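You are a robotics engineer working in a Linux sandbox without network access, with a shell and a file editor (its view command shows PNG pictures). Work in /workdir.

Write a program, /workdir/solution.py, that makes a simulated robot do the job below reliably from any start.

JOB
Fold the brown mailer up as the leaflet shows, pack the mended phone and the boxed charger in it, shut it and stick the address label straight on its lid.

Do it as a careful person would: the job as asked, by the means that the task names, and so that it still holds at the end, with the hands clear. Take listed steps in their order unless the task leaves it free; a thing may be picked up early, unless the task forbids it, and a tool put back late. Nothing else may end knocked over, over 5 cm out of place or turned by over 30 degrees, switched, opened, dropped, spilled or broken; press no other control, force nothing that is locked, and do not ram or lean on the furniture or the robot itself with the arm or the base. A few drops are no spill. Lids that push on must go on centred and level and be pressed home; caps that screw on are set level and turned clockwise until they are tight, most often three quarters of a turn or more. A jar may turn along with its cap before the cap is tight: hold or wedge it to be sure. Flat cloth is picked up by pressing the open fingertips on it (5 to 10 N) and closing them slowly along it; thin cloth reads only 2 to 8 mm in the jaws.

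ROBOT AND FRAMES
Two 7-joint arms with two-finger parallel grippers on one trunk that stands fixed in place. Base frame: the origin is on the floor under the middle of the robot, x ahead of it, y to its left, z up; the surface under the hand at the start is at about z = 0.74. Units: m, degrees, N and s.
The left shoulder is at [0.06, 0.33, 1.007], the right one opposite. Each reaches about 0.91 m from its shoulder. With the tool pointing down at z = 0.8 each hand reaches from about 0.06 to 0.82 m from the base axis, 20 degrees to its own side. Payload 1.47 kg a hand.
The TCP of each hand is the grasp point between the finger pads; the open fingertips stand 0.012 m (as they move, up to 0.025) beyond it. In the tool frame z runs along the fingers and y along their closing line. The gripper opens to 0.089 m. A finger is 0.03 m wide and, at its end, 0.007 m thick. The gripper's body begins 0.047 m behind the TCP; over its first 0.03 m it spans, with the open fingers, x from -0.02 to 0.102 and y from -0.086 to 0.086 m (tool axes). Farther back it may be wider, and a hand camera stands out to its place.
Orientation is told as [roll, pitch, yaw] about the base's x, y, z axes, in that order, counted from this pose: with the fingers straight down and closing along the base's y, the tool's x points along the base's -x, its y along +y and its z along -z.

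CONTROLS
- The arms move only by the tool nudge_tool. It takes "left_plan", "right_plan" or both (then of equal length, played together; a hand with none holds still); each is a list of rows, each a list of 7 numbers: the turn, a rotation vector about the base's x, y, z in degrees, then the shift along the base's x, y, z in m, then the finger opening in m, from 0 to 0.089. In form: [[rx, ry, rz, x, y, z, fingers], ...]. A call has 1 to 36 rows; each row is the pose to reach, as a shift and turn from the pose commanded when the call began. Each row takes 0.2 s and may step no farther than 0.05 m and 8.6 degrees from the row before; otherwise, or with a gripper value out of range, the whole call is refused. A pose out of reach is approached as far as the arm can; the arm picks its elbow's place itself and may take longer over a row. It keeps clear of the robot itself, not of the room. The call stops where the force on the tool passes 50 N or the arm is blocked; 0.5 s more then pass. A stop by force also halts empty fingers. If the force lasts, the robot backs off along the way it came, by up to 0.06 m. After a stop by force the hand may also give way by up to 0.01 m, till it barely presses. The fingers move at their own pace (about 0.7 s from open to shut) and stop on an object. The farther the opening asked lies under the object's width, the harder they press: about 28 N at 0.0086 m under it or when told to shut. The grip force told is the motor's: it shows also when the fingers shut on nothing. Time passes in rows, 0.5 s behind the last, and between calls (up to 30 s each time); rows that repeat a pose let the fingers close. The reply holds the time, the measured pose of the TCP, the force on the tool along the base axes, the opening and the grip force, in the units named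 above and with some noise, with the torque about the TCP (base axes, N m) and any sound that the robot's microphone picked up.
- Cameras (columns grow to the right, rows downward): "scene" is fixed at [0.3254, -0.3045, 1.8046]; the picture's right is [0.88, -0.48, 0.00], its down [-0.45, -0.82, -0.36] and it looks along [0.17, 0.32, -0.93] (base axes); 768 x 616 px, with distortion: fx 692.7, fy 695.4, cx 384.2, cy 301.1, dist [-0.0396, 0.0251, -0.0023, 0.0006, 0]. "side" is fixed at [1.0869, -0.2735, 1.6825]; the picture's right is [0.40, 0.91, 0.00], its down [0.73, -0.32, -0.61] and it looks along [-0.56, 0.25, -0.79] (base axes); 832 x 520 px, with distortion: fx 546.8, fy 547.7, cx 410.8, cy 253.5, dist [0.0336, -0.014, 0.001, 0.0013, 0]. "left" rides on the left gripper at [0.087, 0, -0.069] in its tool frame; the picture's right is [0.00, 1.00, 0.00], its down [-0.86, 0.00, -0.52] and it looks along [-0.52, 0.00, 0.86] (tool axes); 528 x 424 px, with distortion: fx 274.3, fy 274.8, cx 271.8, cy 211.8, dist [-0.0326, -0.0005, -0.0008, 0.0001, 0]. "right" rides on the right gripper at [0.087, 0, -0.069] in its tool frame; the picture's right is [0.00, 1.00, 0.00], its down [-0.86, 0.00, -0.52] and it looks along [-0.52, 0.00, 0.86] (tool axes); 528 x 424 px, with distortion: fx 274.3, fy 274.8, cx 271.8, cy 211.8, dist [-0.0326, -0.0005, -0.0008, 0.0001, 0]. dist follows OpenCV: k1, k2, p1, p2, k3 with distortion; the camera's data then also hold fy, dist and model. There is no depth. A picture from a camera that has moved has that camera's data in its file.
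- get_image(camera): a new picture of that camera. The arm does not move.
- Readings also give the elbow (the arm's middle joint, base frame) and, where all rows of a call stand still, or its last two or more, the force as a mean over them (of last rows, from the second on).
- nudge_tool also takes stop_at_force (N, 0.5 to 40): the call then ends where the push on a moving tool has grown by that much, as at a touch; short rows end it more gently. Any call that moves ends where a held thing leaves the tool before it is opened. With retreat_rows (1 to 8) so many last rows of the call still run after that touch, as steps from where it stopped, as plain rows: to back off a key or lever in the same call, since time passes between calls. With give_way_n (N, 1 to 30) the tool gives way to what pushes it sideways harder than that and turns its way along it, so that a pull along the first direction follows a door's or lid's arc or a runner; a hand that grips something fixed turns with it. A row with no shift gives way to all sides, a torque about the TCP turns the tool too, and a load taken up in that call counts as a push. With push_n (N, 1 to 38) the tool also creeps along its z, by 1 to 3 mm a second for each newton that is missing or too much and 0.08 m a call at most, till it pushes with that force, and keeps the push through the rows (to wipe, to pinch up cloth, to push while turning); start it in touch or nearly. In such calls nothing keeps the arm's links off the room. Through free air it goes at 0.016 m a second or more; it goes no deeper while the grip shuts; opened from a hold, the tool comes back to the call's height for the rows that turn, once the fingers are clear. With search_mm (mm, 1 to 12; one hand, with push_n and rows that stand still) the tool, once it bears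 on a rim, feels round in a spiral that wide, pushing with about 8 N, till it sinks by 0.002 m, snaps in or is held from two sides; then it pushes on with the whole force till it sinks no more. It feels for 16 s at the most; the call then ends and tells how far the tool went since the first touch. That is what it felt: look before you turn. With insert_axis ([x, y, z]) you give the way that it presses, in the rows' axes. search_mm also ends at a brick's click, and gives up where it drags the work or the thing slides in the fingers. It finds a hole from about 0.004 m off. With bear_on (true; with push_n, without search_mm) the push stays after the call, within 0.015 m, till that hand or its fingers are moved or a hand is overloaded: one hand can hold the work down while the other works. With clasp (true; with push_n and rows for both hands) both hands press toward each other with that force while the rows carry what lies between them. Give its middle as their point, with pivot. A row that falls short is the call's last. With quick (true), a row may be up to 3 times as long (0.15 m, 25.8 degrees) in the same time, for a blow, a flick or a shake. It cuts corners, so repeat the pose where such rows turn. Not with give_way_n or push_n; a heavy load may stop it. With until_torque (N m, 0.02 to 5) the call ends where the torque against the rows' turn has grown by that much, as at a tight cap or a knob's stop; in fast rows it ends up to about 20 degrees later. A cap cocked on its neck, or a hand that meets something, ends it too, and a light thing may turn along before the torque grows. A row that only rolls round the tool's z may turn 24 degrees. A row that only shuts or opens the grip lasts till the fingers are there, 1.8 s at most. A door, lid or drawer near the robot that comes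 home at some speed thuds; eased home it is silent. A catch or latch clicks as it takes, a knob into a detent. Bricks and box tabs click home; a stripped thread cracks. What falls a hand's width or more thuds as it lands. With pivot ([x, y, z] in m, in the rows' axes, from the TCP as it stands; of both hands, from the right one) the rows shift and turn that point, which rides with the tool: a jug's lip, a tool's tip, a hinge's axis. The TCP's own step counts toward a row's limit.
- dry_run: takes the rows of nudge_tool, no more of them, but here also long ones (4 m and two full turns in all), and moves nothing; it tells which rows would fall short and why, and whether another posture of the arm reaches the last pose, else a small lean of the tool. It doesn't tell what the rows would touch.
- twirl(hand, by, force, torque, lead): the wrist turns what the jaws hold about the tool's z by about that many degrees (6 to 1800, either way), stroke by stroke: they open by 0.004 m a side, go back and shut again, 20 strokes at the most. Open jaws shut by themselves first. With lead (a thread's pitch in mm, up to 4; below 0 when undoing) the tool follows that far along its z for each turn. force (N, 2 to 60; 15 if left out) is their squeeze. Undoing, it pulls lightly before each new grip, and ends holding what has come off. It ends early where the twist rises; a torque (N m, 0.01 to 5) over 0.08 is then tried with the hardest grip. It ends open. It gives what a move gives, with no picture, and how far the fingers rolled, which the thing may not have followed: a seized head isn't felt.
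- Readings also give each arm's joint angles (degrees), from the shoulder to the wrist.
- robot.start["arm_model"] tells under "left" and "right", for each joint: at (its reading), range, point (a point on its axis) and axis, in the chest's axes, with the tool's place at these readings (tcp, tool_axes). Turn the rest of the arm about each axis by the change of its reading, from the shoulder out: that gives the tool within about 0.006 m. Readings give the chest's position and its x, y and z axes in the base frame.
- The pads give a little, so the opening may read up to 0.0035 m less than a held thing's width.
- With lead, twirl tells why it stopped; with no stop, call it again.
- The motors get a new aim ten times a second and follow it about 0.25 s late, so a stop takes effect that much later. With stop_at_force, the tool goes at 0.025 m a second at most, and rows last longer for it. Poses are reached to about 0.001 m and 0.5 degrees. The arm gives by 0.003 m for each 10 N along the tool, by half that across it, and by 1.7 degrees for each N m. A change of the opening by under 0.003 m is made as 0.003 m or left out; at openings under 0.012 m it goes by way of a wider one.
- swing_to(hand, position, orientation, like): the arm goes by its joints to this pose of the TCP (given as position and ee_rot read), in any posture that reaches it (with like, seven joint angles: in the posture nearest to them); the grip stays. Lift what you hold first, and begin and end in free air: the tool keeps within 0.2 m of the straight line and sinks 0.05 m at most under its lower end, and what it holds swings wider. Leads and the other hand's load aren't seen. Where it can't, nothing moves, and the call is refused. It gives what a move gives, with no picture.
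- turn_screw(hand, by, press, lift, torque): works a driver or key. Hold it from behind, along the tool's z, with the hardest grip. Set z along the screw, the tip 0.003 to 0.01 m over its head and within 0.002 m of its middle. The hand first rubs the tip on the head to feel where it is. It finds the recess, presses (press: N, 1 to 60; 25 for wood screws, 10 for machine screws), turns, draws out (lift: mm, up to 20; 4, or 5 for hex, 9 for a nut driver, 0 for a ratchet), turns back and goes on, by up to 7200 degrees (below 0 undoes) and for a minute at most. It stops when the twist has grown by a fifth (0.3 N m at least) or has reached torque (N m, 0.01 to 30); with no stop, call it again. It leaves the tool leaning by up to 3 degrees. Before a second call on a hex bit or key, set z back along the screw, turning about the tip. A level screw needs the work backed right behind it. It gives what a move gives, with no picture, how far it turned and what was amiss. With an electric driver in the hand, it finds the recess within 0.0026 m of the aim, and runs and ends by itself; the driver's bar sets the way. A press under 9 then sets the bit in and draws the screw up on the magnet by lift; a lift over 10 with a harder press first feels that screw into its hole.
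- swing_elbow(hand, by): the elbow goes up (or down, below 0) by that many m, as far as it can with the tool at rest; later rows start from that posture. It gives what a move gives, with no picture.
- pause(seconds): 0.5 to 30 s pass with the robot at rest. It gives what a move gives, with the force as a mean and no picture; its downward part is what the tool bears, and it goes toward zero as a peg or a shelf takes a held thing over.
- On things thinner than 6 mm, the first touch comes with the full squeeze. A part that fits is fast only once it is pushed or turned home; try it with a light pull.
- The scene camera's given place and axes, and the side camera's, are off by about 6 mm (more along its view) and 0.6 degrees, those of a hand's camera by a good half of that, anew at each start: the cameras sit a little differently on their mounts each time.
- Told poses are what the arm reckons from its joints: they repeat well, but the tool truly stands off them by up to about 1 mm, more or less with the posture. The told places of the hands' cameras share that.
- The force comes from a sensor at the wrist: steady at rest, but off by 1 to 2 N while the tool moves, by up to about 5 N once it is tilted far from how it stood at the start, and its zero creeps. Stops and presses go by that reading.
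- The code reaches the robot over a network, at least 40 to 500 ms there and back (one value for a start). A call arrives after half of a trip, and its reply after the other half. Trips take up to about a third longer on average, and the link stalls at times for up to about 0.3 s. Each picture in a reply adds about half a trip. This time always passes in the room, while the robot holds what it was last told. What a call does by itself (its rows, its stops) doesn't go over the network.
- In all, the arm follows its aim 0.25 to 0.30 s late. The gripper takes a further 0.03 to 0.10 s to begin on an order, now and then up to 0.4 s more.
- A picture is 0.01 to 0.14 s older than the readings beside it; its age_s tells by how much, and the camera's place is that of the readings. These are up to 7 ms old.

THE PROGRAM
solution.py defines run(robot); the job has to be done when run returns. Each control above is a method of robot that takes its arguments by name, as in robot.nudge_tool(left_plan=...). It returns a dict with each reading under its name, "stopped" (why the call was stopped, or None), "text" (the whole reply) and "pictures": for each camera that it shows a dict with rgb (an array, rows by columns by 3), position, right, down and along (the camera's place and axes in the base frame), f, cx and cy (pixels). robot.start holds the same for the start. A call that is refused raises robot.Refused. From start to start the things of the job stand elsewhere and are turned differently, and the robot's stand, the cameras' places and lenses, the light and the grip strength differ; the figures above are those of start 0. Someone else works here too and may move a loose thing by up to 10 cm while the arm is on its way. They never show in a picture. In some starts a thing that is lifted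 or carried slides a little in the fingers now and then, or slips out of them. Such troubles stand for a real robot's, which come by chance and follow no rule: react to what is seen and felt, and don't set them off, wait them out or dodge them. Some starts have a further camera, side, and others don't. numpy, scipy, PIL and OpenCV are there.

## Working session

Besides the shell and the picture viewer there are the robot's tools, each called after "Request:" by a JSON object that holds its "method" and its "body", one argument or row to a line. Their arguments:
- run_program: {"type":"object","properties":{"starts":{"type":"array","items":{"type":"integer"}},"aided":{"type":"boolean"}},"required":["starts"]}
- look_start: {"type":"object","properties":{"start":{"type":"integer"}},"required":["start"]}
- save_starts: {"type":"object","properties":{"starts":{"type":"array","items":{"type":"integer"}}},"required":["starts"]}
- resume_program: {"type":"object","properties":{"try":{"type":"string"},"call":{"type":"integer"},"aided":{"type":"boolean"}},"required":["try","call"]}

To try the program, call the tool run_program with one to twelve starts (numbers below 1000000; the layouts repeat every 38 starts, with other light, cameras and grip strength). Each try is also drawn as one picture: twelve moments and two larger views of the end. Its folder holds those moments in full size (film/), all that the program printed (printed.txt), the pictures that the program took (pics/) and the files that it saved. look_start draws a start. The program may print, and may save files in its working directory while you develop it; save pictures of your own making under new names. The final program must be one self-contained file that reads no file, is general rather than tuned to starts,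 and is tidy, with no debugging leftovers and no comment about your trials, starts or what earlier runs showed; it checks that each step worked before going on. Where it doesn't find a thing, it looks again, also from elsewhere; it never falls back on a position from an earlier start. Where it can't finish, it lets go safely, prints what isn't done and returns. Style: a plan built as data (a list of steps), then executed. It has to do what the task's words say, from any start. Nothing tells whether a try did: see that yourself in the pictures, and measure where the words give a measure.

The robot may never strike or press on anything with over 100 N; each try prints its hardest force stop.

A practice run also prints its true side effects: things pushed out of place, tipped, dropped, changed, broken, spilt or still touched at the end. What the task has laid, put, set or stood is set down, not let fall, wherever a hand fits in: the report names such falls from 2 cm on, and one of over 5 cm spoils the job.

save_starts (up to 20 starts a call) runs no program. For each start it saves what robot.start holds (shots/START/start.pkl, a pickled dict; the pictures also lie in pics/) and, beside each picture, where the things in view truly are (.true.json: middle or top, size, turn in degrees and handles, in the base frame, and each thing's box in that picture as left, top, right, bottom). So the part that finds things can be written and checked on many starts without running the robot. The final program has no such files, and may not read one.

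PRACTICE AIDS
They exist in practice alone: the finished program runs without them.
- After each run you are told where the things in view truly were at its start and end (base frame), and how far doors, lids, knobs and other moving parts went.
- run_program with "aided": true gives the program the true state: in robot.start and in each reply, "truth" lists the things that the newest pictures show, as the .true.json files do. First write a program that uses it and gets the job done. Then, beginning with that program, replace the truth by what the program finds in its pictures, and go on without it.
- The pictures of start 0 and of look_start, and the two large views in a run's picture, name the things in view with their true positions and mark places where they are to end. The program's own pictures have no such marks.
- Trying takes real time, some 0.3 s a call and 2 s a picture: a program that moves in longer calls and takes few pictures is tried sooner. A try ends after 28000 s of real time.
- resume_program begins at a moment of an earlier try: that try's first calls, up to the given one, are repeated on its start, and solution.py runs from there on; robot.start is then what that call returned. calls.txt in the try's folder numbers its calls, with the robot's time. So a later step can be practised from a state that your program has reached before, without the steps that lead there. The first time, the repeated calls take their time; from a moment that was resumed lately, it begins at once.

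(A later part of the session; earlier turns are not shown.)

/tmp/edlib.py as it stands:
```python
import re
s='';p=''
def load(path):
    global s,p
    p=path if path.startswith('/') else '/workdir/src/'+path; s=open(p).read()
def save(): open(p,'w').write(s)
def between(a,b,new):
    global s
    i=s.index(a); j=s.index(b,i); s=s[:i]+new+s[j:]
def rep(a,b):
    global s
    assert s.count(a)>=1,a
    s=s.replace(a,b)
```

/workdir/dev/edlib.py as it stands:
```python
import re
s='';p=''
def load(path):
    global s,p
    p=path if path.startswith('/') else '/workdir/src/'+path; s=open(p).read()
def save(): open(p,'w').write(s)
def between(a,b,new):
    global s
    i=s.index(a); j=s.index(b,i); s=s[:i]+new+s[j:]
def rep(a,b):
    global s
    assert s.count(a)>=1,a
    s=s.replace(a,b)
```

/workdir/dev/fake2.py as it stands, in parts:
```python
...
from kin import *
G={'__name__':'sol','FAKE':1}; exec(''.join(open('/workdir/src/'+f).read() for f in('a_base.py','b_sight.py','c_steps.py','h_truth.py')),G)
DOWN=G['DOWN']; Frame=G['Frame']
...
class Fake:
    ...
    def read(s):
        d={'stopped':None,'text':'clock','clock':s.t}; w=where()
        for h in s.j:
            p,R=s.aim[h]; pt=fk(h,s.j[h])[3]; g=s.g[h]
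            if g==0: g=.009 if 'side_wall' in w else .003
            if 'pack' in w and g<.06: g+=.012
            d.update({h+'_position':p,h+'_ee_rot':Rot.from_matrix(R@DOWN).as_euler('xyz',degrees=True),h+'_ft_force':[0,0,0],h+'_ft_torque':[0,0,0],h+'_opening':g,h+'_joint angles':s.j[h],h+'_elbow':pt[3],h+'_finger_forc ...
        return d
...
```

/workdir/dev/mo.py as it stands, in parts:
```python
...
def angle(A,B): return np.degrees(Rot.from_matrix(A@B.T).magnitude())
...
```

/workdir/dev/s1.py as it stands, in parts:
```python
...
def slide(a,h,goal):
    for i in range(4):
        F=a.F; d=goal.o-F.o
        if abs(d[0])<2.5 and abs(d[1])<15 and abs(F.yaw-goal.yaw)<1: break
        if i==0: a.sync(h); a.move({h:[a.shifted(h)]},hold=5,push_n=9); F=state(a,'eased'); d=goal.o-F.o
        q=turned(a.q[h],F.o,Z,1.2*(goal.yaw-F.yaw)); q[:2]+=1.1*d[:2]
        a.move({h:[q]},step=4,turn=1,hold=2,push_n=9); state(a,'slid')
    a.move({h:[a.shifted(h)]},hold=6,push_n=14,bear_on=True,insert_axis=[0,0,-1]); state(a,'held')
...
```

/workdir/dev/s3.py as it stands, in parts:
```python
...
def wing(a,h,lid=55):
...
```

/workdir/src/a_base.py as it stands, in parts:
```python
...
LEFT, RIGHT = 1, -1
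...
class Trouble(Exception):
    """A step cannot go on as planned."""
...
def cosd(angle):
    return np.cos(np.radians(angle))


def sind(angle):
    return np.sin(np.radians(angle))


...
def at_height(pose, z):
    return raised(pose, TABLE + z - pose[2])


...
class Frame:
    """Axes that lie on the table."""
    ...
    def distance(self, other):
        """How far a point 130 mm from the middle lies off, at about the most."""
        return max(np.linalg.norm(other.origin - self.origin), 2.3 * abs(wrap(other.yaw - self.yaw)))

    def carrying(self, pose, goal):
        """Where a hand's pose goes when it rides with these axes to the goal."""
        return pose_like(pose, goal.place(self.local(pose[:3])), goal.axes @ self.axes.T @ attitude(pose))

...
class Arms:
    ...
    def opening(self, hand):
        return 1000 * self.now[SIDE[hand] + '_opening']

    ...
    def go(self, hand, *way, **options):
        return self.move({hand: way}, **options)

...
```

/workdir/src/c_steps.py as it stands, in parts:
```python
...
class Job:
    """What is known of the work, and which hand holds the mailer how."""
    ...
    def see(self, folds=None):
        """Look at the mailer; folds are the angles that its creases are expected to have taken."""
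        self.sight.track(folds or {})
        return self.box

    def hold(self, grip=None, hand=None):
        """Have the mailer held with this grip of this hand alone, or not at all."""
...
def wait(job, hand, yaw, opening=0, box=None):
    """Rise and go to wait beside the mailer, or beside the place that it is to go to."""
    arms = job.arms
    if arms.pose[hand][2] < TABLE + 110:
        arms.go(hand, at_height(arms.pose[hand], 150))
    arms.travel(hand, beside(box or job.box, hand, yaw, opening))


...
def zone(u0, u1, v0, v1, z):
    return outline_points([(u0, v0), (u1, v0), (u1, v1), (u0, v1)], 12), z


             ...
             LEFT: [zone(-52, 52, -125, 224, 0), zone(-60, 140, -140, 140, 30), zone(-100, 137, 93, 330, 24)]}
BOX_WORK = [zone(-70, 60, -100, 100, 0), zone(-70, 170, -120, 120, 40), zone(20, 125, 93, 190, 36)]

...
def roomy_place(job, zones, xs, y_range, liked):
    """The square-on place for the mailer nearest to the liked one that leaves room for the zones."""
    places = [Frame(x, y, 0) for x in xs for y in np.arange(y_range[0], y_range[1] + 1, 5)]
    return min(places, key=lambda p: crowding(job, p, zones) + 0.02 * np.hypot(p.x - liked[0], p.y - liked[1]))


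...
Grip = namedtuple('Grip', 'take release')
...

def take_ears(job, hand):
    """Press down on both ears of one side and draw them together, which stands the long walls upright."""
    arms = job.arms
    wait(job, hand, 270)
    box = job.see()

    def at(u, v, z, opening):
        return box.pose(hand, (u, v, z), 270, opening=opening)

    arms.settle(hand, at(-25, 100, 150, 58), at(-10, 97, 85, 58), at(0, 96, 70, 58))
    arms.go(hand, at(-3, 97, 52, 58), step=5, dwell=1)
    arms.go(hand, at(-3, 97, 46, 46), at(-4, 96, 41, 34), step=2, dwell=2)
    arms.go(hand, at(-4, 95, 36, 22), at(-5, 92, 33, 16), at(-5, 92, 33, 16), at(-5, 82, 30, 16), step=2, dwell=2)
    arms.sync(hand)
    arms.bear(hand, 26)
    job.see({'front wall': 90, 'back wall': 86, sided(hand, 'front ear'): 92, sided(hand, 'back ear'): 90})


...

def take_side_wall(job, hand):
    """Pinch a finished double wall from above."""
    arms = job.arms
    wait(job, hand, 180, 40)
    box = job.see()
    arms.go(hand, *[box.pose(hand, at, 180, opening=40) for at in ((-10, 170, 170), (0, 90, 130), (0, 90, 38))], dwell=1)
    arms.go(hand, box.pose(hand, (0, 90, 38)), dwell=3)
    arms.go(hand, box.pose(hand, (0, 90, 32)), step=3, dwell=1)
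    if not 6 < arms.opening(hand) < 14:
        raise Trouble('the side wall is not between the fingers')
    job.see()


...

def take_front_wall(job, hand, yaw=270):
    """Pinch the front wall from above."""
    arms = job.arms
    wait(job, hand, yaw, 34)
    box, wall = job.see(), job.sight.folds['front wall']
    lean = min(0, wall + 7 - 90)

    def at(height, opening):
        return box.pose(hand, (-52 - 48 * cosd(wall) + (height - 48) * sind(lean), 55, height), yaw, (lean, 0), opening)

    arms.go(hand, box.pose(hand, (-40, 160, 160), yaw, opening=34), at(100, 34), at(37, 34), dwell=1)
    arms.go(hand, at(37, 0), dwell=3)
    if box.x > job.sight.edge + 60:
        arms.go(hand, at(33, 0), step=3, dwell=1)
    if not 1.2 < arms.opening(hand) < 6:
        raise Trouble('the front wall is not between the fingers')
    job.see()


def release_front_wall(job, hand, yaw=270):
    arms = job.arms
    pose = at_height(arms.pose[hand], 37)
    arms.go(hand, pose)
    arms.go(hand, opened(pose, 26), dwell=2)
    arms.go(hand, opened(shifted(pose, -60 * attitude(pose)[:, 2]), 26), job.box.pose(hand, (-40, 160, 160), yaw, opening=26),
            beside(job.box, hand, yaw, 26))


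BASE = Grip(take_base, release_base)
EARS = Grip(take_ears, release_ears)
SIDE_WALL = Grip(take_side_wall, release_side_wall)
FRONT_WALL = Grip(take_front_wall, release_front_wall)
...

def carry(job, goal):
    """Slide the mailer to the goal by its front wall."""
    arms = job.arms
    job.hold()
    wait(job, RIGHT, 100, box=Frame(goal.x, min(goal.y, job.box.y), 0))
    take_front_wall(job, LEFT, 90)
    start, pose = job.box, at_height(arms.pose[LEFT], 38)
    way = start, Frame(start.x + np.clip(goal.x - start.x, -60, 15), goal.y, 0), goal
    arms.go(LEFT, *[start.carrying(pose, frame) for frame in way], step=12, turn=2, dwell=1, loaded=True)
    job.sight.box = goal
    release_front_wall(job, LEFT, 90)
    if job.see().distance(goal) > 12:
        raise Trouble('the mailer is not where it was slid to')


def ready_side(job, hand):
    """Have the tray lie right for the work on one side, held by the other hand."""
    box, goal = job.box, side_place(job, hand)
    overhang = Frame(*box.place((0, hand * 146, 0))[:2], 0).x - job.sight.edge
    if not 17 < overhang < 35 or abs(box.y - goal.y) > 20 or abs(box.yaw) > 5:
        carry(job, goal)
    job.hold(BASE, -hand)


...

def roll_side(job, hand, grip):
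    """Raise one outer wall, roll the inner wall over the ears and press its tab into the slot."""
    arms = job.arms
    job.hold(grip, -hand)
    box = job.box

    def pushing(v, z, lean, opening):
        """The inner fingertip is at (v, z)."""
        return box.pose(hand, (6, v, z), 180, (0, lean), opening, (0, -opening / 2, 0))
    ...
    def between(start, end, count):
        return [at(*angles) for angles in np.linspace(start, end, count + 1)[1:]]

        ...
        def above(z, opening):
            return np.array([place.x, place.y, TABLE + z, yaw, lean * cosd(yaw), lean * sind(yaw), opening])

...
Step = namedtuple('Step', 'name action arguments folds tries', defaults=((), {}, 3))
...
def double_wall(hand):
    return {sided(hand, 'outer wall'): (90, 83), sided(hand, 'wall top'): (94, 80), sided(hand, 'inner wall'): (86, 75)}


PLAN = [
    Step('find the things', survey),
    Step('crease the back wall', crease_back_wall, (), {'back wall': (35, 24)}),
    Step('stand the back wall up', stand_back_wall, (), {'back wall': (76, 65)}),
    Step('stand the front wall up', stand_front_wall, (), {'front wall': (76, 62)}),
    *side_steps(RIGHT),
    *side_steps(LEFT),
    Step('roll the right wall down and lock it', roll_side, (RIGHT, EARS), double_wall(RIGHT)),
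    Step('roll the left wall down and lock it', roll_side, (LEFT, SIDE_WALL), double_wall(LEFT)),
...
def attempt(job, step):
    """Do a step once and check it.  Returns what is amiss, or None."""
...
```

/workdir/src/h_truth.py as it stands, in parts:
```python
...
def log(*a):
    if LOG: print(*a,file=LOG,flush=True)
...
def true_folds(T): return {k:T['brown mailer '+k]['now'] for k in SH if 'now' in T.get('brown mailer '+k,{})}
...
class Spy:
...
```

```bash
cd /workdir; grep -E "^ *[0-9]+ +[0-9]+s|^==" runs/084_start54/log.txt | cut -c1-215 | sed -n 1,75p
```

```text
== find the things
  0     8s survey [survey/survey] 534.7 82.2 28.0 t0   | l -23 180 230 F0.4 0.1 -0.2 o88.9 | r -239 -226 230 F-0.2 0.1 0.0 o88.9
  1    12s survey [survey/survey] 534.7 82.3 27.8 t0   | l 130 150 220 F-0.2 0.0 0.0 o88.9 | r -30 -150 220 F0.0 0.0 -0.2 o88.9
  2    15s survey [survey/survey] 534.6 82.2 27.8 t0   | l 138 100 189 F0.0 -0.2 0.1 o88.9 | r 16 -129 190 F0.0 0.1 0.1 o88.9
  3    19s survey [survey/survey] 534.6 82.3 27.8 t0   | l 67 160 190 F0.1 -0.3 -0.2 o88.9 | r -73 -104 190 F-0.2 0.1 0.1 o88.9
  4    23s track [] 534.7 82.3 27.8 t0   | l 112 160 190 F-0.4 0.0 0.3 o88.9 | r -47 -141 190 F0.1 0.0 0.2 o88.9
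== crease the back wall
  5    28s track [crease_back_wall/drag_blank] 534.6 82.3 27.8 t0   | l 66 147 190 F0.0 0.0 0.1 o88.9 | r -84 -137 190 F0.3 0.1 0.1 o88.9
  6    31s track [crease_back_wall/drag_blank] 534.6 82.3 27.8 t0   | l 19 98 45 F-0.3 0.2 0.2 o0.0 | r -28 -96 45 F0.3 0.3 0.0 o0.0
  7    40s track [crease_back_wall/drag_blank] 477.6 12.8 15.9 t0   | l 14 92 45 F0.0 -0.2 -0.1 o0.0 | r -40 -101 43 F0.2 0.3 0.2 o0.0
  8    42s track [crease_back_wall/drag_blank] 477.6 12.8 15.8 t0   | l 9 100 44 F-0.2 0.1 -0.2 o0.0 | r -19 -99 44 F0.3 0.5 0.1 o0.0
  9    50s track [crease_back_wall/drag_blank] 436.0 -13.4 5.4 t0   | l 6 97 43 F-0.2 0.1 0.2 o0.0 | r -26 -101 43 F0.2 0.2 0.1 o0.0
 10    52s track [crease_back_wall/drag_blank] 436.1 -13.3 5.5 t0   | l 0 100 45 F0.1 0.1 -0.2 o0.0 | r -10 -100 45 F0.0 0.2 0.2 o0.0
 11    59s track [crease_back_wall/drag_blank] 420.4 -17.9 2.7 t0   | l -2 99 43 F0.0 0.2 -0.3 o0.0 | r -15 -100 43 F0.1 0.3 0.2 o0.0
 12    66s track [crease_back_wall/drag_blank] 412.4 -19.6 0.9 t0   | l -5 100 43 F-0.3 -0.1 -0.2 o0.0 | r -10 -101 43 F0.1 0.2 0.2 o0.0
 13    73s track [crease_back_wall/drag_blank] 409.6 -19.9 0.3 t0   | l -6 100 43 F0.0 0.1 0.0 o0.0 | r -9 -100 42 F-0.1 0.2 0.1 o0.0
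 14    85s track [crease_back_wall] 411.5 -19.4 0.0 t0   | l -136 43 20 F2.6 1.9 -1.3 o0.0 | r 94 -48 5 F-6.3 -1.4 19.0 o52.2
 15   107s track [] 413.2 -15.6 -2.0 t0 B=35  | l -80 44 105 F2.4 1.7 -1.3 o0.0 | r 40 -170 190 F0.1 0.6 0.1 o0.0
== stand the back wall up
 16   120s track [stand_back_wall] 413.8 -16.4 -1.8 t0 B=34  | l -30 -21 9 F-0.1 8.5 21.3 o0.0 | r 150 -104 201 F0.2 0.4 0.0 o0.0
 17   142s track [] 413.2 -16.8 -2.0 t0 B=80 lbe=-11  | l -70 21 129 F3.3 1.5 -1.7 o0.0 | r -8 -213 184 F-0.1 0.5 0.3 o0.0
== stand the front wall up
 18   155s track [stand_front_wall/take_base] 413.2 -16.8 -2.0 t0 B=80 lbe=-11  | l -136 44 29 F2.4 1.4 -1.4 o0.0 | r -10 -200 200 F0.0 0.3 0.2 o0.0
 19   162s track [stand_front_wall/take_base] 413.8 -16.4 -2.0 t0 B=78 lbe=-11 rbe=-11  | l -136 43 30 F2.6 1.7 -1.4 o0.0 | r 17 -49 2 F-5.9 -3.7 20.2 o46.5
 20   180s track [] 417.9 -15.0 -4.0 t0 F=75 B=78 lbe=-11  | l -81 103 104 F2.7 1.3 -1.0 o0.0 | r -10 -200 200 F0.4 0.3 0.2 o0.0
== fold the right front ear in
 21   188s track [ready_side/carry/take_front_wall] 418.0 -15.0 -4.0 t0 lbe=-11 rbe=-11  | l -10 200 200 F-0.3 0.2 0.0 o0.0 | r -19 -202 200 F0.3 0.4 0.4 o0.0
 22   194s track [ready_side/carry/take_front_wall] 412.6 -14.8 -4.0 t0 F=82 B=76 lbe=-11  | l -62 55 38 F-3.3 2.1 12.2 o2.8 | r -19 -202 200 F0.1 0.3 0.3 o0.0
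 23   202s track [fold_ear/ready_side/carry] 356.0 18.0 0.0 t0 lbe=-11 rbe=-11  | l 29 200 200 F0.3 -0.4 0.2 o25.9 | r 29 -233 200 F0.1 0.4 0.2 o0.0
 24   204s track [ready_side/take_base] 356.0 18.0 0.0 t0 lbe=-11 rbe=-11  | l 29 199 200 F0.2 -0.1 -0.1 o25.9 | r 29 -233 200 F0.2 0.6 0.2 o0.0
 25   211s track [ready_side/take_base] 356.7 17.9 0.0 t0 F=75 B=75 lbe=-11 rbe=-11  | l 0 35 3 F-5.5 2.8 19.6 o45.8 | r 29 -233 200 F0.3 0.6 0.3 o0.0
 26   222s track [] 357.8 17.4 0.1 t0 F=67 B=75 rfe=85 lbe=-11 rbe=-11  | l 1 34 3 F-4.7 2.2 20.2 o45.8 | r -17 -158 68 F-0.5 -0.3 -0.2 o0.0
== fold the right back ear in
 27   232s track [] 358.4 17.0 0.2 t0 F=68 B=72 rfe=85 lbe=-11 rbe=78  | l 0 35 3 F-4.3 2.1 20.6 o45.8 | r 10 -159 67 F-0.5 -0.3 -0.3 o0.0
== raise the right side
 28   248s track [] 359.2 17.4 0.0 t0 F=70 B=72 rfe=85 lbe=-11 rbe=78  | l 1 35 3 F-1.5 2.8 19.3 o45.5 | r -71 -143 141 F0.2 0.5 0.7 o0.0
== fold the left front ear in
 29   259s track [ready_side/carry/take_front_wall] 358.5 17.4 0.0 t0 lbe=-11  | l 26 200 200 F0.0 -0.1 -0.1 o0.0 | r 25 -242 200 F0.2 0.6 0.4 o0.0
 30   264s track [ready_side/carry/take_front_wall] 353.2 16.4 0.0 t1 F=77 B=71 rfe=85 lbe=-11  | l -66 55 37 F1.5 -0.2 1.3 o2.8 | r 26 -242 200 F0.0 0.5 0.4 o0.0
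 31   272s track [fold_ear/ready_side/carry] 357.0 -25.3 0.0 t0 rfe=85 lbe=-11 rbe=78 ro=38  | l 30 200 200 F-0.3 -0.5 0.3 o25.9 | r 29 -200 200 F0.2 0.7 0.3 o0.0
 32   274s track [ready_side/take_base] 357.0 -25.3 0.0 t0 rfe=85 lbe=-11 rbe=78 ro=38  | l 28 201 200 F-0.2 -0.5 0.1 o25.9 | r 28 -200 200 F0.4 0.9 0.3 o0.0
 33   281s track [ready_side/take_base] 357.2 -24.9 0.0 t0 F=75 B=71 rfe=85 lbe=-11 rbe=78 ro=38  | l 28 200 200 F0.0 -0.4 0.4 o25.9 | r 16 -49 3 F-6.6 -2.1 19.5 o46.5
 34   292s track [] 358.8 -24.2 0.0 t0 F=67 B=71 lfe=85 rfe=85 lbe=-11 rbe=78 ro=38  | l -16 159 69 F1.0 -1.3 2.5 o0.0 | r 17 -49 3 F-3.8 -1.7 19.9 o45.8
== fold the left back ear in
 35   301s track [] 358.8 -24.2 0.0 t0 F=68 B=67 lfe=85 rfe=85 lbe=76 rbe=77 ro=38  | l 11 159 69 F1.4 -0.9 2.5 o0.0 | r 16 -49 3 F-3.1 -2.0 19.6 o45.8
== raise the left side
 36   318s track [] 360.2 -24.2 0.0 t0 F=70 B=67 lfe=85 rfe=85 rbe=77 ro=38  | l -71 144 140 F2.5 1.2 -1.2 o0.0 | r 18 -49 3 F-0.4 -2.0 19.7 o45.8
== roll the right wall down and lock it
 37   325s track [roll_side/take_ears] 359.7 -24.7 -0.3 t0 rfe=85 lbe=76 rbe=77 lo=39 ro=38  | l 25 200 201 F-0.2 -0.1 0.4 o0.0 | r 26 -200 199 F0.4 0.7 0.1 o0.0
 38   338s track [roll_side/take_ears] 358.7 -27.3 -2.0 t0 F=93 B=88 lid=-2 lfe=104 lbe=91 lo=32  | l 0 81 42 F-3.9 7.5 26.9 o16.8 | r 27 -199 200 F0.4 0.6 0.1 o0.0
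== roll the right wall down and lock it
 39   360s track [roll_side/take_ears] 363.4 33.6 -3.0 t0 rfe=85 rbe=79 ro=51 rt=38 ri=7  | l 27 200 201 F0.2 -0.3 0.5 o0.0 | r 7 -92 186 F0.4 0.3 -0.1 o34.3
 40   372s track [roll_side/take_ears] 363.5 30.0 -3.0 t0 F=93 B=87 lid=-2 lfe=100 lbe=92 lo=32 ri=7  | l 0 82 42 F-2.7 8.4 27.3 o16.4 | r 7 -153 186 F0.3 0.3 -0.2 o34.3
== roll the right wall down and lock it
 41   395s track [roll_side/take_ears] 367.8 89.0 -4.0 t0 rfe=85 rbe=79 ro=51 rt=40 ri=8  | l 22 200 200 F-0.6 -0.7 0.6 o0.0 | r 8 -90 188 F0.3 0.5 -0.2 o35.3
 42   407s track [roll_side/take_ears] 368.4 89.0 -4.0 t0 F=93 B=88 lid=-3 lfe=111 lbe=96 lo=29 ri=8  | l -0 80 41 F-5.7 2.0 25.7 o16.4 | r 9 -149 188 F0.3 0.3 -0.1 o35.3
```

```bash
cd /workdir
awk '$2>316 && $2<321' runs/084_start54/calls.txt
cat > /tmp/e.py <<'E'
exec(open('/workdir/dev/edlib.py').read())
load('c_steps.py')
between('def take_ears','def take_side_wall','')
rep('EARS = Grip(take_ears, release_ears)\n','')
between('def take_front_wall','def release_front_wall','''def on_front_wall(box, wall, height, yaw, opening=0):
    """The left or right hand's place, lean and opening astride a front wall that stands at this angle."""
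    lean = min(wall + 7, 87) - 90
    return (-52 - 48 * cosd(wall) + (height - 48) * sind(lean), 58, height), yaw, (lean, 0), opening


def take_front_wall(job, hand, yaw=270):
    """Pinch the front wall from above."""
    arms = job.arms
    wait(job, hand, yaw, 34)
    box, wall = job.see(), job.sight.folds['front wall']

    def at(height, opening):
        return box.pose(hand, *on_front_wall(box, wall, height, yaw, opening))

    arms.go(hand, box.pose(hand, (-40, 160, 160), yaw, opening=34), at(100, 34), at(37, 34), dwell=1)
    arms.go(hand, at(37, 0), dwell=3)
    if box.x > job.sight.edge + 55:
        arms.go(hand, at(33, 0), step=3, dwell=1)
    if not 1.2 < arms.opening(hand) < 6:
        raise Trouble('the front wall is not between the fingers')
    job.see()


''')
between('def carry(job, goal):','def ready_side','''def slide(job, goal):
    """Slide the mailer to the goal by the front wall that the left hand holds."""
    arms, start = job.arms, job.box
    pose = at_height(arms.pose[LEFT], 38)
    way = start, Frame(start.x + np.clip(goal.x - start.x, -60, 15), goal.y, 0), goal
    arms.go(LEFT, *[start.carrying(pose, frame) for frame in way], step=12, turn=2, dwell=1, loaded=True)
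    job.sight.box = goal


def carry(job, goal):
    """Take the mailer by its front wall, slide it to the goal and let go."""
    job.hold()
    wait(job, RIGHT, 100, box=Frame(goal.x, min(goal.y, job.box.y), 0))
    take_front_wall(job, LEFT, 90)
    slide(job, goal)
    release_front_wall(job, LEFT, 90)
    if job.see().distance(goal) > 12:
        raise Trouble('the mailer is not where it was slid to')


''')
rep('def roll_side(job, hand, grip):','''def square_tray(job):
    """Set the tray back from the edge, hold its front wall upright and push its back wall upright by a wing."""
    arms = job.arms
    xs = np.arange(max(job.sight.edge + 62, 380), 561, 10)
    goal = roomy_place(job, ROLL_WORK, xs, (-150, 60), (460, -25))
    job.hold()
    wait(job, RIGHT, 180, box=Frame(goal.x, min(goal.y, job.box.y), 0))
    job.hold(FRONT_WALL, LEFT)
    slide(job, goal)
    arms.go(LEFT, *[goal.pose(LEFT, *on_front_wall(goal, 87, height, 270)) for height in (37, 33)], step=3, turn=3, dwell=1)
    box = job.see({'front wall': 87})

    def behind(u, v, z=112):
        return box.pose(RIGHT, (u, v, z), 180, (0, 40), point=(-15, 0, 0))

    arms.go(RIGHT, behind(0, 215, 160), behind(125, 190, 130), behind(125, 104))
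    arms.go(RIGHT, behind(44, 104), step=14, dwell=1)
    job.note('pushed')
    arms.go(RIGHT, behind(95, 104), behind(95, 190, 130), behind(0, 215, 150), step=25)


def roll_side(job, hand, grip):''')
rep("BOX_WORK = [","ROLL_WORK = [zone(-70, 60, -205, 205, 0), zone(-60, 150, -140, 140, 30), zone(-40, 120, -325, 325, 36)]\nBOX_WORK = [")
rep("    Step('roll the right wall down and lock it', roll_side, (RIGHT, EARS), double_wall(RIGHT)),","    Step('stand the long walls upright', square_tray, (), {'back wall': (80, 75)}),\n    Step('roll the right wall down and lock it', roll_side, (RIGHT, FRONT_WALL), double_wall(RIGHT)),")
save()
E
python3 /tmp/e.py
cat > src/h_res.py <<'E'
# ======== resume hook
def run(robot):
    robot=Spy(robot); t=time.time()
    if 'arm_model' not in robot.start:
        log('no model'); robot.start['arm_model']=AM; robot.start.setdefault('chest position',[0,0,1.007])
    T={}
    for c in ('scene','side','left','right'):
        try: T.update({x['name']:x for x in robot.get_image(camera=c)['truth']})
        except robot.Refused: pass
    for k,v in KNOWN.items(): T.setdefault(k,v)
    robot.start['truth']=list(T.values())
    job=Job(robot); job.sight.folds.update(FOLDS); job.sight.folds.update(true_folds(T)); job.sight.first.update(KNOWN)
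    SETUP(job)
    for step in PLAN[[s.name for s in PLAN].index(FROM):]:
        amiss=attempt(job,step)
        if amiss or step.name==UPTO: break
    log('real',time.time()-t)
E
cat > dev/mkres.py <<'E'
import sys,pickle
# mkres.py run k FROM UPTO setup
R=pickle.load(open(f'/workdir/runs/{sys.argv[1]}/rec.pkl','rb')); k=int(sys.argv[2]); T={}
for r in R['rec'][:k+1]: T.update(r['truth'])
SH=[n[13:] for n in T if n.startswith('brown mailer ') and 'now' in T[n]]
first={}
for r in R['rec']:
    for n in ('address label','mended phone','boxed charger'):
        if n in r['truth']: first.setdefault(n,r['truth'][n])
open('/workdir/src/h_cfg.py','w').write(f"AM={R['start']['arm_model']!r}\nKNOWN={first!r}\nFOLDS={ {n:T['brown mailer '+n]['now'] for n in SH}!r}\nFROM={sys.argv[3]!r}\nUPTO={sys.argv[4]!r}\ndef SETUP(job):\n    {sys.argv[5]}\n")
E
python3 dev/mkres.py 084_start54 36 'stand the long walls upright' 'roll the left wall down and lock it' 'job.holding=(BASE,RIGHT); job.arms.pose[RIGHT][6]=44; job.arms.sync(RIGHT)'
src/mk h_truth.py; dev/fk
```

```text
261 317.9 s nudge_tool
262 318.0 s get_image
263 318.1 s get_image
264 318.3 s get_image
265 318.4 s get_image
266 319.4 s nudge_tool
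267 320.2 s nudge_tool
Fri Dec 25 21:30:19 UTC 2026
style 0 -10 40 [ -4. -29.   0. 165. 101.  18. -19.] [ 62.  16.   0. 130.  83. -36.  53.]
style 16 20 60 [ 20. -15.   0. 151. 126. -40. -16.] [ 64.  40.   0.  92. 119. -66.  19.]
style 22 10 40 [ 44.  -6.   0. 162.  85. -44.  50.] [ 64.  31.   0. 105. 113. -55.  26.]
style 24 10 40 [ 13.  -8.   0. 165.  58. -35.  56.] [ 64.  31.   0. 105. 113. -55.  26.]
style 28 20 40 [ 22.  -6.   0. 165.  70. -43.  49.] [ 64.  40.   0.  92. 119. -66.  19.]
style 30 30 40 [ 60.   1.   0. 161. 100. -58.  47.] [ 64.  55.   0.  67. 124. -81.   9.]
style 34 10 40 [ 73.  -3.   0. 159. 121. -60.  55.] [ 64.  31.   0. 105. 113. -55.  26.]
style 9 -10 40 [-44. -31.   0. 165.  67.  54. -23.] [ 62.  16.   0. 130.  83. -36.  53.]
style 19 10 40 [-11.  -7.   0. 165. -16. -30.  89.] [ 64.  31.   0. 105. 113. -55.  26.]
style 25 10 40 [ 38.  -2.   0. 157.  97. -49.  49.] [ 64.  31.   0. 105. 113. -55.  26.]
style 29 -10 40 [-13. -26.   0. 162.  96.  23. -18.] [ 62.  16.   0. 130.  83. -36.  53.]
style 35 10 40 [ -7.  -5.   0. 163. -14. -29.  88.] [ 64.  31.   0. 105. 113. -55.  26.]
carry:568/wait:377 swing lid 18:0 20:0 22:0 28:0 30:0 3:0 7:0 9:0 21:0 25:0
crease_back_wall:601/drag_blank:547 drag brush 18:16 11:9 15:2
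fold_ear:690 hit26 17:-2
fold_ear:691 hit26 17:-3
square_tray:723/take_front_wall:501 J7 20:174 30:174
square_tray:723/take_front_wall:502 J7 20:174 30:174
square_tray:724/slide:561 J7 20:174 22:174 30:174 7:175
square_tray:725 J7 7:173
stand_back_wall:646 reach 17:5
stick_label:1012 other 30:-14
stick_label:1014 other 30:-14
take_front_wall:495/wait:377 swing lid 18:0 20:0 22:0 28:0 30:0 7:0 9:0 21:0 25:0
```

```bash
cd /workdir; src/mk h_truth.py h_cfg.py h_res.py
```

```text
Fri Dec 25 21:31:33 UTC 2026
```

Request:
{"method": "resume_program", "body": {
  "try": "084_start54",
  "call": 265,
  "aided": true
}}

```text
start 54: the program ran to its end; ended at 438 s after 100 calls; force stops 0; side effects: post box right side is still touched; post box right inner is still touched; picture: runs/085_start54/film.png
truly, at the start (base frame, m): brown mailer middle [0.535, 0.082, 0.741], turned -62.0 degrees; mended phone middle [0.671, -0.34, 0.754], turned -110.0 degrees; brown mailer inside top [0.538, 0.084, 0.743], turned -62.0 degrees; boxed charger middle [0.562, -0.299, 0.756], turned -110.0 degrees; address label middle [0.439, 0.382, 0.815], turned -83.0 degrees; brown mailer left front ear middle [0.411, 0.145, 0.741], turned to -0.0 degrees (shut 90.0, open 0.0); brown mailer left wall top middle [0.462, 0.222, 0.741], turned to -0.0 degrees (shut 90.0, open 0.0); brown mailer left outer wall middle [0.477, 0.192, 0.741], turned to -0.0 degrees (shut 90.0, open 0.0); brown mailer left inner wall middle [0.446, 0.251, 0.741], turned to -0.0 degrees (shut 90.0, open 0.0); brown mailer left back ear middle [0.554, 0.219, 0.741], turned to 0.0 degrees (shut 90.0, open 0.0); brown mailer front wall middle [0.462, 0.044, 0.741], turned to 0.0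 degrees (shut 90.0, open 0.0); label feeder middle [0.498, 0.389, 0.777], turned -83.0 degrees; brown mailer back wall middle [0.607, 0.12, 0.741], turned to -0.0 degrees (shut 90.0, open 0.0); brown mailer right front ear middle [0.515, -0.055, 0.741], turned to -0.0 degrees (shut 90.0, open 0.0); brown mailer left lid wing middle [0.63, 0.25, 0.741], turned to 0.0 degrees (shut 90.0, open 0.0); brown mailer right inner wall middle [0.623, -0.087, 0.741], turned to -0.0 degrees (shut 90.0, open 0.0)
truly, at the end (base frame, m): brown mailer middle [0.442, -0.018, 0.742], turned -90.0 degrees; mended phone middle [0.671, -0.34, 0.754], turned -110.0 degrees; brown mailer inside top [0.446, -0.018, 0.744], turned -90.0 degrees; boxed charger middle [0.562, -0.299, 0.756], turned -110.0 degrees; address label middle [0.439, 0.382, 0.815], turned -83.0 degrees; brown mailer right wall top middle [0.442, -0.108, 0.803], turned to 81.7 degrees (shut 90.0, open 0.0); brown mailer right inner wall middle [0.442, -0.105, 0.774], turned to 98.6 degrees (shut 90.0, open 0.0); brown mailer right outer wall middle [0.442, -0.111, 0.772], turned to 89.7 degrees (shut 90.0, open 0.0); brown mailer right back ear middle [0.472, -0.108, 0.771], turned to 89.5 degrees (shut 90.0, open 0.0); brown mailer right front ear middle [0.413, -0.108, 0.771], turned to 89.5 degrees (shut 90.0, open 0.0); brown mailer right lid wing middle [0.496, -0.123, 0.852], turned to 1.4 degrees (shut 90.0, open 0.0); brown mailer back wall middle [0.494, -0.018, 0.773], turned to 89.0 degrees (shut 90.0, open 0.0); brown mailer front wall middle [0.39, -0.018, 0.772], turned to 89.1 degrees (shut 90.0, open 0.0); brown mailer lid middle [0.496, -0.018, 0.853], turned to -0.6 degrees (shut 90.0, open 0.0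); brown mailer left lid wing middle [0.496, 0.086, 0.854], turned to 0.8 degrees (shut 90.0, open 0.0); brown mailer tuck flap middle [0.498, -0.019, 0.93], turned to -0.0 degrees (shut 90.0, open 0.0)
truly, parts that move: brown mailer left front ear turns from 90 (shut) to 0 (open) degrees: -0 at the start, -6.5 to 165.4 on the way, 89.4 at the end; brown mailer left wall top turns from 90 (shut) to 0 (open) degrees: -0 at the start, -0 to 99.1 on the way, 87.2 at the end; brown mailer left outer wall turns from 90 (shut) to 0 (open) degrees: -0 at the start, -0 to 90.4 on the way, 89.5 at the end; brown mailer left inner wall turns from 90 (shut) to 0 (open) degrees: -0 at the start, -0 to 116.3 on the way, 92.1 at the end; brown mailer left back ear turns from 90 (shut) to 0 (open) degrees: 0 at the start, -28.8 to 146.7 on the way, 89.4 at the end; brown mailer front wall turns from 90 (shut) to 0 (open) degrees: 0 at the start, -0.1 to 138 on the way, 89.1 at the end; brown mailer back wall turns from 90 (shut) to 0 (open) degrees: -0 at the start, -0 to 147.5 on the way, 89 at the end; brown mailer right front ear turns from 90 (shut) to 0 (open) degrees: -0 at the start, -6.5 to 164.9 on the way, 89.5 at the end
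```

```bash
cd /workdir; cut -c1-250 runs/085_start54/log.txt
```

```text
== stand the long walls upright
   note[release_base/lift/settle/go/move]: ['stopped in row 3 (right hand): the held thing left the tool; the commanded pose is now the measured one']
  0   329s track [square_tray/take_front_wall] 360.0 -24.1 0.0 t0 lfe=85 lbe=76 rbe=77 lo=38  | l 26 200 201 F0.5 -0.4 0.2 o0.0 | r 72 -200 200 F0.7 0.6 0.0 o0.0
  1   334s track [square_tray/take_front_wall] 354.8 -24.1 0.0 t1 F=77 B=66 lfe=85 rfe=85 lbe=76 lo=38  | l -66 58 37 F1.5 -0.6 1.6 o2.8 | r 72 -200 200 F0.4 0.7 0.1 o0.0
  2   340s track [square_tray] 443.3 -20.1 0.0 t0 F=87 B=67 lfe=85 rfe=85 lbe=76 lo=38  | l -52 57 39 F-2.5 2.9 14.0 o2.8 | r -10 -204 200 F0.5 0.6 0.1 o0.0
  3   345s note pushed [square_tray/_note] 443.5 -20.4 0.0 t1 F=88 lid=4 lfe=85 lbe=86 rbe=86 lo=34 rw=5  | l -54 57 39 F-2.2 1.9 13.0 o2.8 | r 59 -104 112 F1.2 0.0 0.4 o0.0
  4   348s track [] 443.5 -20.8 0.0 t0 F=87 B=81 lfe=85 lbe=76 lo=34  | l -54 57 39 F-1.8 2.5 13.7 o2.8 | r 14 -215 150 F0.2 0.4 -0.3 o0.0
== roll the right wall down and lock it
  5   359s note first push [roll_side/_note] 444.4 -20.6 0.4 t0 F=87 B=78 lfe=85 rfe=89 lbe=76 rbe=90 lo=34 ro=89 rt=68 ri=90  | l -54 57 39 F-1.8 2.0 13.4 o3.2 | r 7 -86 41 F1.1 -3.2 5.1 o19.6
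  6   363s note squeezed [roll_side/_note] 444.6 -20.7 0.3 t0 F=87 lfe=85 rfe=87 lbe=76 rbe=84 lo=34 ro=70 rt=-2 ri=85  | l -53 57 39 F-0.9 1.4 12.5 o3.2 | r 6 -84 63 F0.0 -1.3 -0.1 o62.6
  7   366s note dragged [roll_side/_note] 445.2 -20.0 0.5 t0 F=86 B=79 lfe=85 rfe=86 lbe=76 rbe=84 lo=34 ro=68 ri=112  | l -53 58 39 F-0.7 2.5 12.5 o3.2 | r 8 -76 32 F-4.0 -6.5 12.1 o59.5
  8   374s note second push [roll_side/_note] 445.4 -20.0 0.2 t0 F=86 B=80 lfe=85 rfe=89 lbe=76 rbe=89 lo=34 ro=89 rt=48 ri=112  | l -53 58 38 F-0.2 2.0 11.7 o3.2 | r 7 -86 39 F1.5 -0.5 2.9 o19.2
  9   380s note lock [roll_side/_note] 444.1 -22.4 -0.6 t0 F=86 lfe=85 rfe=90 lbe=76 rbe=90 lo=34 ro=90 rt=61 ri=119 rw=7  | l -53 57 39 F-0.1 -1.4 10.6 o3.2 | r -14 -124 11 F0.4 8.3 12.5 o89.2
   note[roll_side/go/move]: ['heard: click']
 10   381s note lock [roll_side/_note] 444.4 -22.3 -0.3 t0 F=86 lfe=85 rfe=89 lbe=76 rbe=89 lo=34 ro=90 rt=82 ri=99 rw=6  | l -53 56 39 F0.5 -0.8 10.1 o3.2 | r -14 -124 9 F-2.8 6.4 20.8 o88.9
 11   386s track [] 444.5 -22.1 0.0 t2 F=89 B=87 lfe=85 rfe=89 lbe=76 lo=26  | l -53 57 38 F0.2 -0.7 10.0 o2.8 | r -11 -200 200 F0.6 0.4 -0.1 o88.9
== roll the left wall down and lock it
 12   392s track [roll_side/take_side_wall] 441.0 -20.9 0.0 t0 lfe=85 rfe=89 lbe=76 ro=90 rt=82 ri=98  | l -10 200 200 F-0.4 -0.2 0.5 o25.9 | r -10 -200 200 F0.4 0.5 0.0 o39.5
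 13   398s track [roll_side/take_side_wall] 442.8 -20.2 0.0 t0 F=89 B=87 lfe=85 rfe=90 rbe=90 ro=90 rt=82 ri=99  | l -6 199 200 F-0.2 0.1 0.5 o25.9 | r 2 -90 37 F-1.9 -1.3 10.0 o9.5
 14   411s note first push [roll_side/_note] 443.0 -20.0 0.0 t0 lfe=90 rfe=90 lbe=90 rbe=89 lo=90 lt=99 li=56 ro=90 rt=82 ri=99  | l 6 85 40 F0.4 -0.4 3.6 o19.6 | r 1 -90 37 F-0.1 -0.7 9.2 o9.5
 15   415s note squeezed [roll_side/_note] 443.3 -20.0 -0.3 t1 lfe=87 rfe=90 lbe=87 rbe=90 lo=68 li=85 ro=90 rt=82 ri=99  | l 6 84 64 F-0.6 1.3 0.6 o62.6 | r 1 -90 37 F-0.1 -1.0 8.5 o9.5
 16   418s note dragged [roll_side/_note] 443.3 -21.0 -0.3 t0 lfe=87 rfe=90 lbe=87 rbe=90 lo=66 li=116 ro=90 rt=82 ri=99  | l 7 75 26 F0.7 4.8 2.8 o58.1 | r 1 -91 37 F0.0 -1.9 9.0 o9.5
 17   426s note second push [roll_side/_note] 443.3 -20.7 -0.3 t0 lfe=89 rfe=90 lbe=89 rbe=90 lo=89 lt=62 li=99 ro=90 rt=82 ri=99  | l 6 86 39 F-0.1 0.3 1.6 o18.9 | r 1 -90 37 F0.2 -1.3 8.2 o9.5
 18   432s note lock [roll_side/_note] 442.1 -18.0 0.0 t0 B=88 lfe=90 rfe=90 lbe=90 rbe=89 lo=90 lt=72 li=108 ro=90 rt=82 ri=99  | l -13 124 11 F1.7 -8.3 9.5 o89.2 | r 0 -88 36 F-0.5 1.8 7.9 o9.5
   note[roll_side/go/move]: ['heard: click']
 19   433s note lock [roll_side/_note] 442.1 -18.0 0.0 t0 B=88 lfe=89 rfe=90 lbe=89 rbe=89 lo=90 lt=86 li=94 ro=90 rt=82 ri=99  | l -13 124 8 F-2.3 -5.7 19.0 o89.2 | r 0 -88 36 F0.0 1.8 7.6 o9.5
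 20   438s track [] 442.2 -17.9 0.0 t0 F=89 B=89 rfe=90 rbe=90 li=92 ro=90 rt=82 ri=99  | l -10 201 200 F-0.3 -0.2 -0.2 o88.9 | r 0 -88 37 F-0.7 1.8 8.1 o9.5
real 352.2621216773987
```

View /workdir/runs/085_start54/film.png

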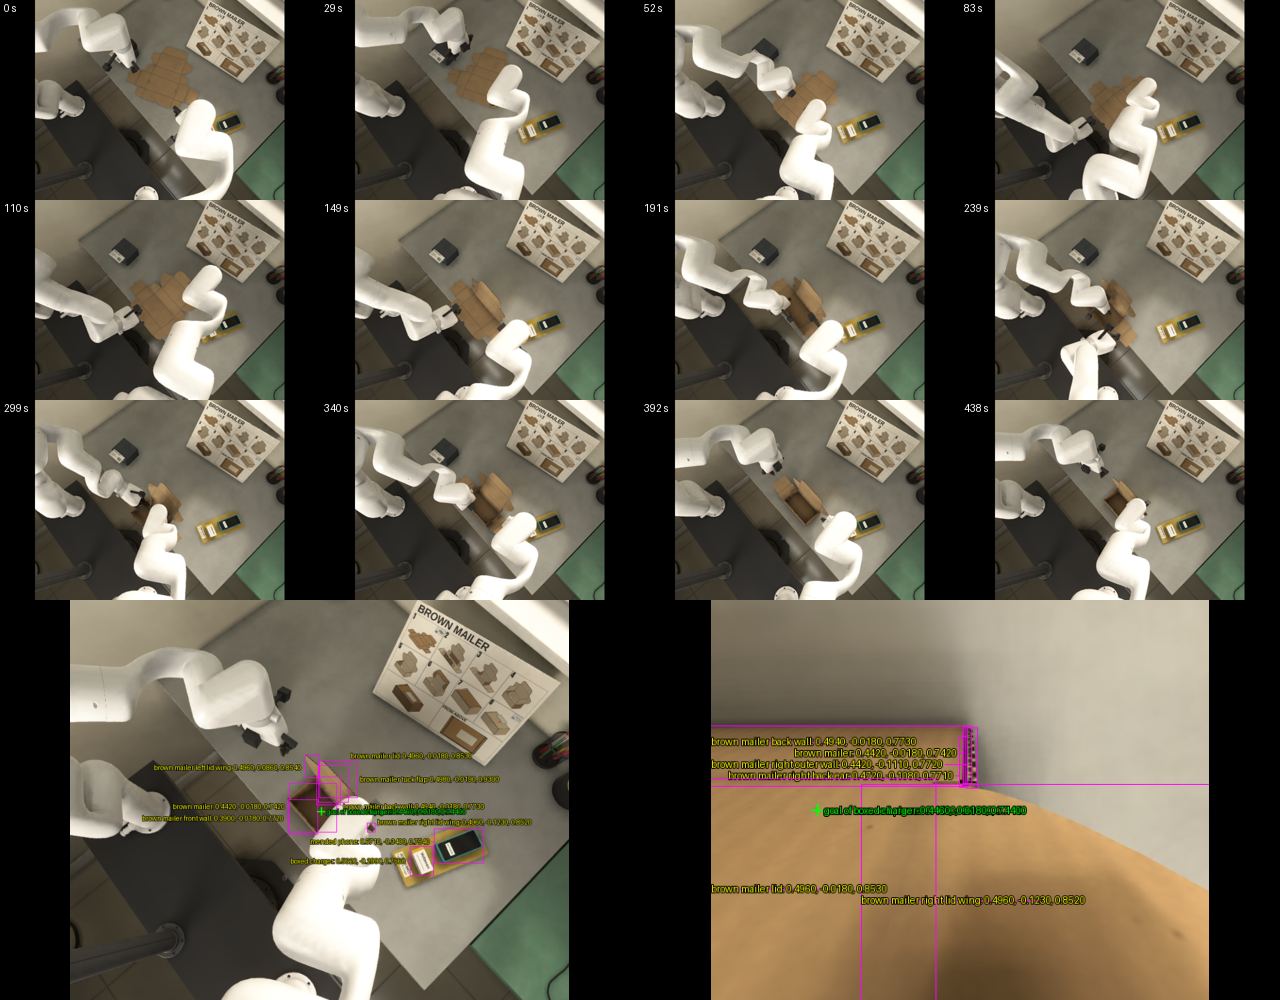

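```bash
cd /workdir
cat > dev/data.py <<'E'
import pickle,glob,json,numpy as np,cv2,os
def load_run(name):
    R=pickle.load(open(f'/workdir/runs/{name}/rec.pkl','rb')); R['files']=sorted(glob.glob(f'/workdir/runs/{name}/pics/*.png')); return R
def pic(R,k,cam):
    f=R['files'][R['rec'][k]['pics'][cam]+R.get('off',0)]; assert cam in f,(f,cam)
    d=json.load(open(f[:-4]+'.json')); d={a:(np.array(b) if isinstance(b,list) else b) for a,b in d.items()}
    d['rgb']=cv2.imread(f)[:,:,::-1].copy(); d['file']=f; return d
E
ls runs/084_start50/pics | head -8; cat runs/084_start50/pics/$(ls runs/084_start50/pics | grep json | head -1); python3 - <<'E'
import sys; sys.path.insert(0,'/workdir/dev')
from data import *
R=load_run('084_start50')
print(len(R['files']))
for k,r in enumerate(R['rec']): print(k,r['kind'],r['where'][-28:],''.join(c[:2] for c in r['pics']),end=' | ')
E
```

```text
000_left.json
000_left.png
000_right.json
000_right.png
000_scene.json
000_scene.png
000_side.json
000_side.png
{"position": [0.3712, 0.07, 1.0827], "right": [-0.0002, 1.0, 0.0005], "down": [0.8558, -0.0001, 0.5173], "along": [0.5174, 0.0006, -0.8558], "f": 274.3, "cx": 271.8, "cy": 211.8, "fy": 274.8, "dist": [-0.0326, -0.0005, -0.0008, 0.0001, 0], "model": "radial", "age_s": 0.034}303
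0 survey survey/survey scsileri | 1 survey survey/survey leri | 2 survey survey/survey leri | 3 survey survey/survey leri | 4 track  scsileri | 5 track crease_back_wall/drag_blank scsileri | 6 track crease_back_wall/drag_blank scsileri | 7 track crease_back_wall/drag_blank scsileri | 8 track crease_back_wall/drag_blank scsileri | 9 track crease_back_wall/drag_blank scsileri | 10 track crease_back_wall/drag_blank scsileri | 11 track crease_back_wall scsileri | 12 track  scsileri | 13 track stand_back_wall scsileri | 14 track  scsileri | 15 track stand_front_wall/take_base scsileri | 16 track stand_front_wall/take_base scsileri | 17 track  scsileri | 18 track y_side/carry/take_front_wall scsileri | 19 track y_side/carry/take_front_wall scsileri | 20 track fold_ear/ready_side/carry scsileri | 21 track ready_side/take_base scsileri | 22 track ready_side/take_base scsileri | 23 track ready_side/take_base scsileri | 24 track  scsileri | 25 track  scsileri | 26 track  scsileri | 27 track ready_side/take_base scsileri | 28 track ready_side/take_base scsileri | 29 track  scsileri | 30 track  scsileri | 31 track  scsileri | 32 track roll_side/take_ears scsileri | 33 track roll_side/take_ears scsileri | 34 track roll_side/take_ears scsileri | 35 track roll_side/take_ears scsileri | 36 track roll_side/take_ears scsileri | 37 track roll_side/take_ears scsileri | 38 note first push roll_side/_note si | 39 note squeezed roll_side/_note si | 40 note dragged roll_side/_note si | 41 note second push roll_side/_note si | 42 note lock roll_side/_note si | 43 note lock roll_side/_note si | 44 note lock roll_side/_note si | 45 note lock roll_side/_note si | 46 track  scsileri | 47 track roll_side/take_side_wall scsileri | 48 track roll_side/take_side_wall scsileri | 49 note first push roll_side/_note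 si | 50 note squeezed roll_side/_note si | 51 note dragged roll_side/_note si | 52 note second push roll_side/_note si | 53 note lock roll_side/_note si | 54 note lock roll_side/_note si | 55 track  scsileri | 56 track ry_box/carry/take_front_wall scsileri | 57 track ry_box/carry/take_front_wall scsileri | 58 track carry_box/carry scsileri | 59 track  scsileri | 60 track fold_wing/take_front_wall scsileri | 61 track fold_wing/take_front_wall scsileri | 62 track  scsileri | 63 track fold_wing/take_front_wall scsileri | 64 track fold_wing/take_front_wall scsileri | 65 track  scsileri | 66 track  scsileri | 67 find pack/find scsiri | 68 find pack/find scsiri | 69 track pack scsileri | 70 track  scsileri | 71 find pack/find scsiri | 72 find pack/find scsiri | 73 track pack scsileri | 74 track  scsileri | 75 track shut_lid scsileri | 76 track  scsileri | 77 track shut_lid scsileri | 78 track  scsileri | 79 find stick_label/find scsile | 80 note style 0 40 [ -1.  17.   0. 116.  92.  18. -18.] [ 85.  23.   0. 118. 109. -52.  39.] stick_label/_note si | 81 find stick_label/find scsile | 82 find stick_label/find scsile | 83 find stick_label/find scsile | 84 note style 0 40 [  3.  -5.   0. 141.  56.  66. -41.] [ 85.  23.   0. 118. 109. -52.  39.] stick_label/_note si | 85 find stick_label/find scsile | 86 find stick_label/find scsile | 87 track stick_label scsileri | 88 note near stick_label/_note si | 89 note pressed stick_label/_note si | 90 note withdrawn stick_label/_note si | 91 track stick_label scsileri | 92 track  scsileri | 
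```

```bash
cd /workdir; cat > dev/data.py <<'E'
import pickle,glob,json,numpy as np,cv2,os
def load_run(name):
    R=pickle.load(open(f'/workdir/runs/{name}/rec.pkl','rb')); R['files']=sorted(glob.glob(f'/workdir/runs/{name}/pics/*.png'),key=lambda f:int(os.path.basename(f).split('_')[0]))
    R['off']=len(R['files'])-1-max(max(r['pics'].values()) for r in R['rec'] if r['pics']); return R
def pic(R,k,cam):
    f=R['files'][R['rec'][k]['pics'][cam]+R['off']]; assert cam in f,(f,cam)
    d=json.load(open(f[:-4]+'.json')); d={a:(np.array(b) if isinstance(b,list) else b) for a,b in d.items()}
    d['rgb']=cv2.imread(f)[:,:,::-1].copy(); d['file']=f; return d
def sheet(ims,n,w,out='/workdir/dev/m.png'):
    o=[]
    for t,im in ims:
        im=cv2.resize(np.ascontiguousarray(im[:,:,::-1]),(w,int(w*.8)),interpolation=cv2.INTER_AREA); cv2.putText(im,str(t),(3,14),0,.45,(0,255,255),1); o.append(im)
    o+=[o[0]*0]*(-len(o)%n); cv2.imwrite(out,np.vstack([np.hstack(o[i:i+n]) for i in range(0,len(o),n)]))
E
python3 - <<'E'
import sys; sys.path.insert(0,'/workdir/dev')
from data import *
R=load_run('084_start50'); print(R['off'])
L=[(0,'scene'),(0,'left'),(0,'right'),(1,'left'),(67,'right'),(68,'right'),(71,'right'),(72,'right'),(79,'left'),(81,'left'),(82,'left'),(81,'scene')]
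sheet([(f'{k} {c}',pic(R,k,c)['rgb']) for k,c in L],3,528)
E
```

```text
4
```

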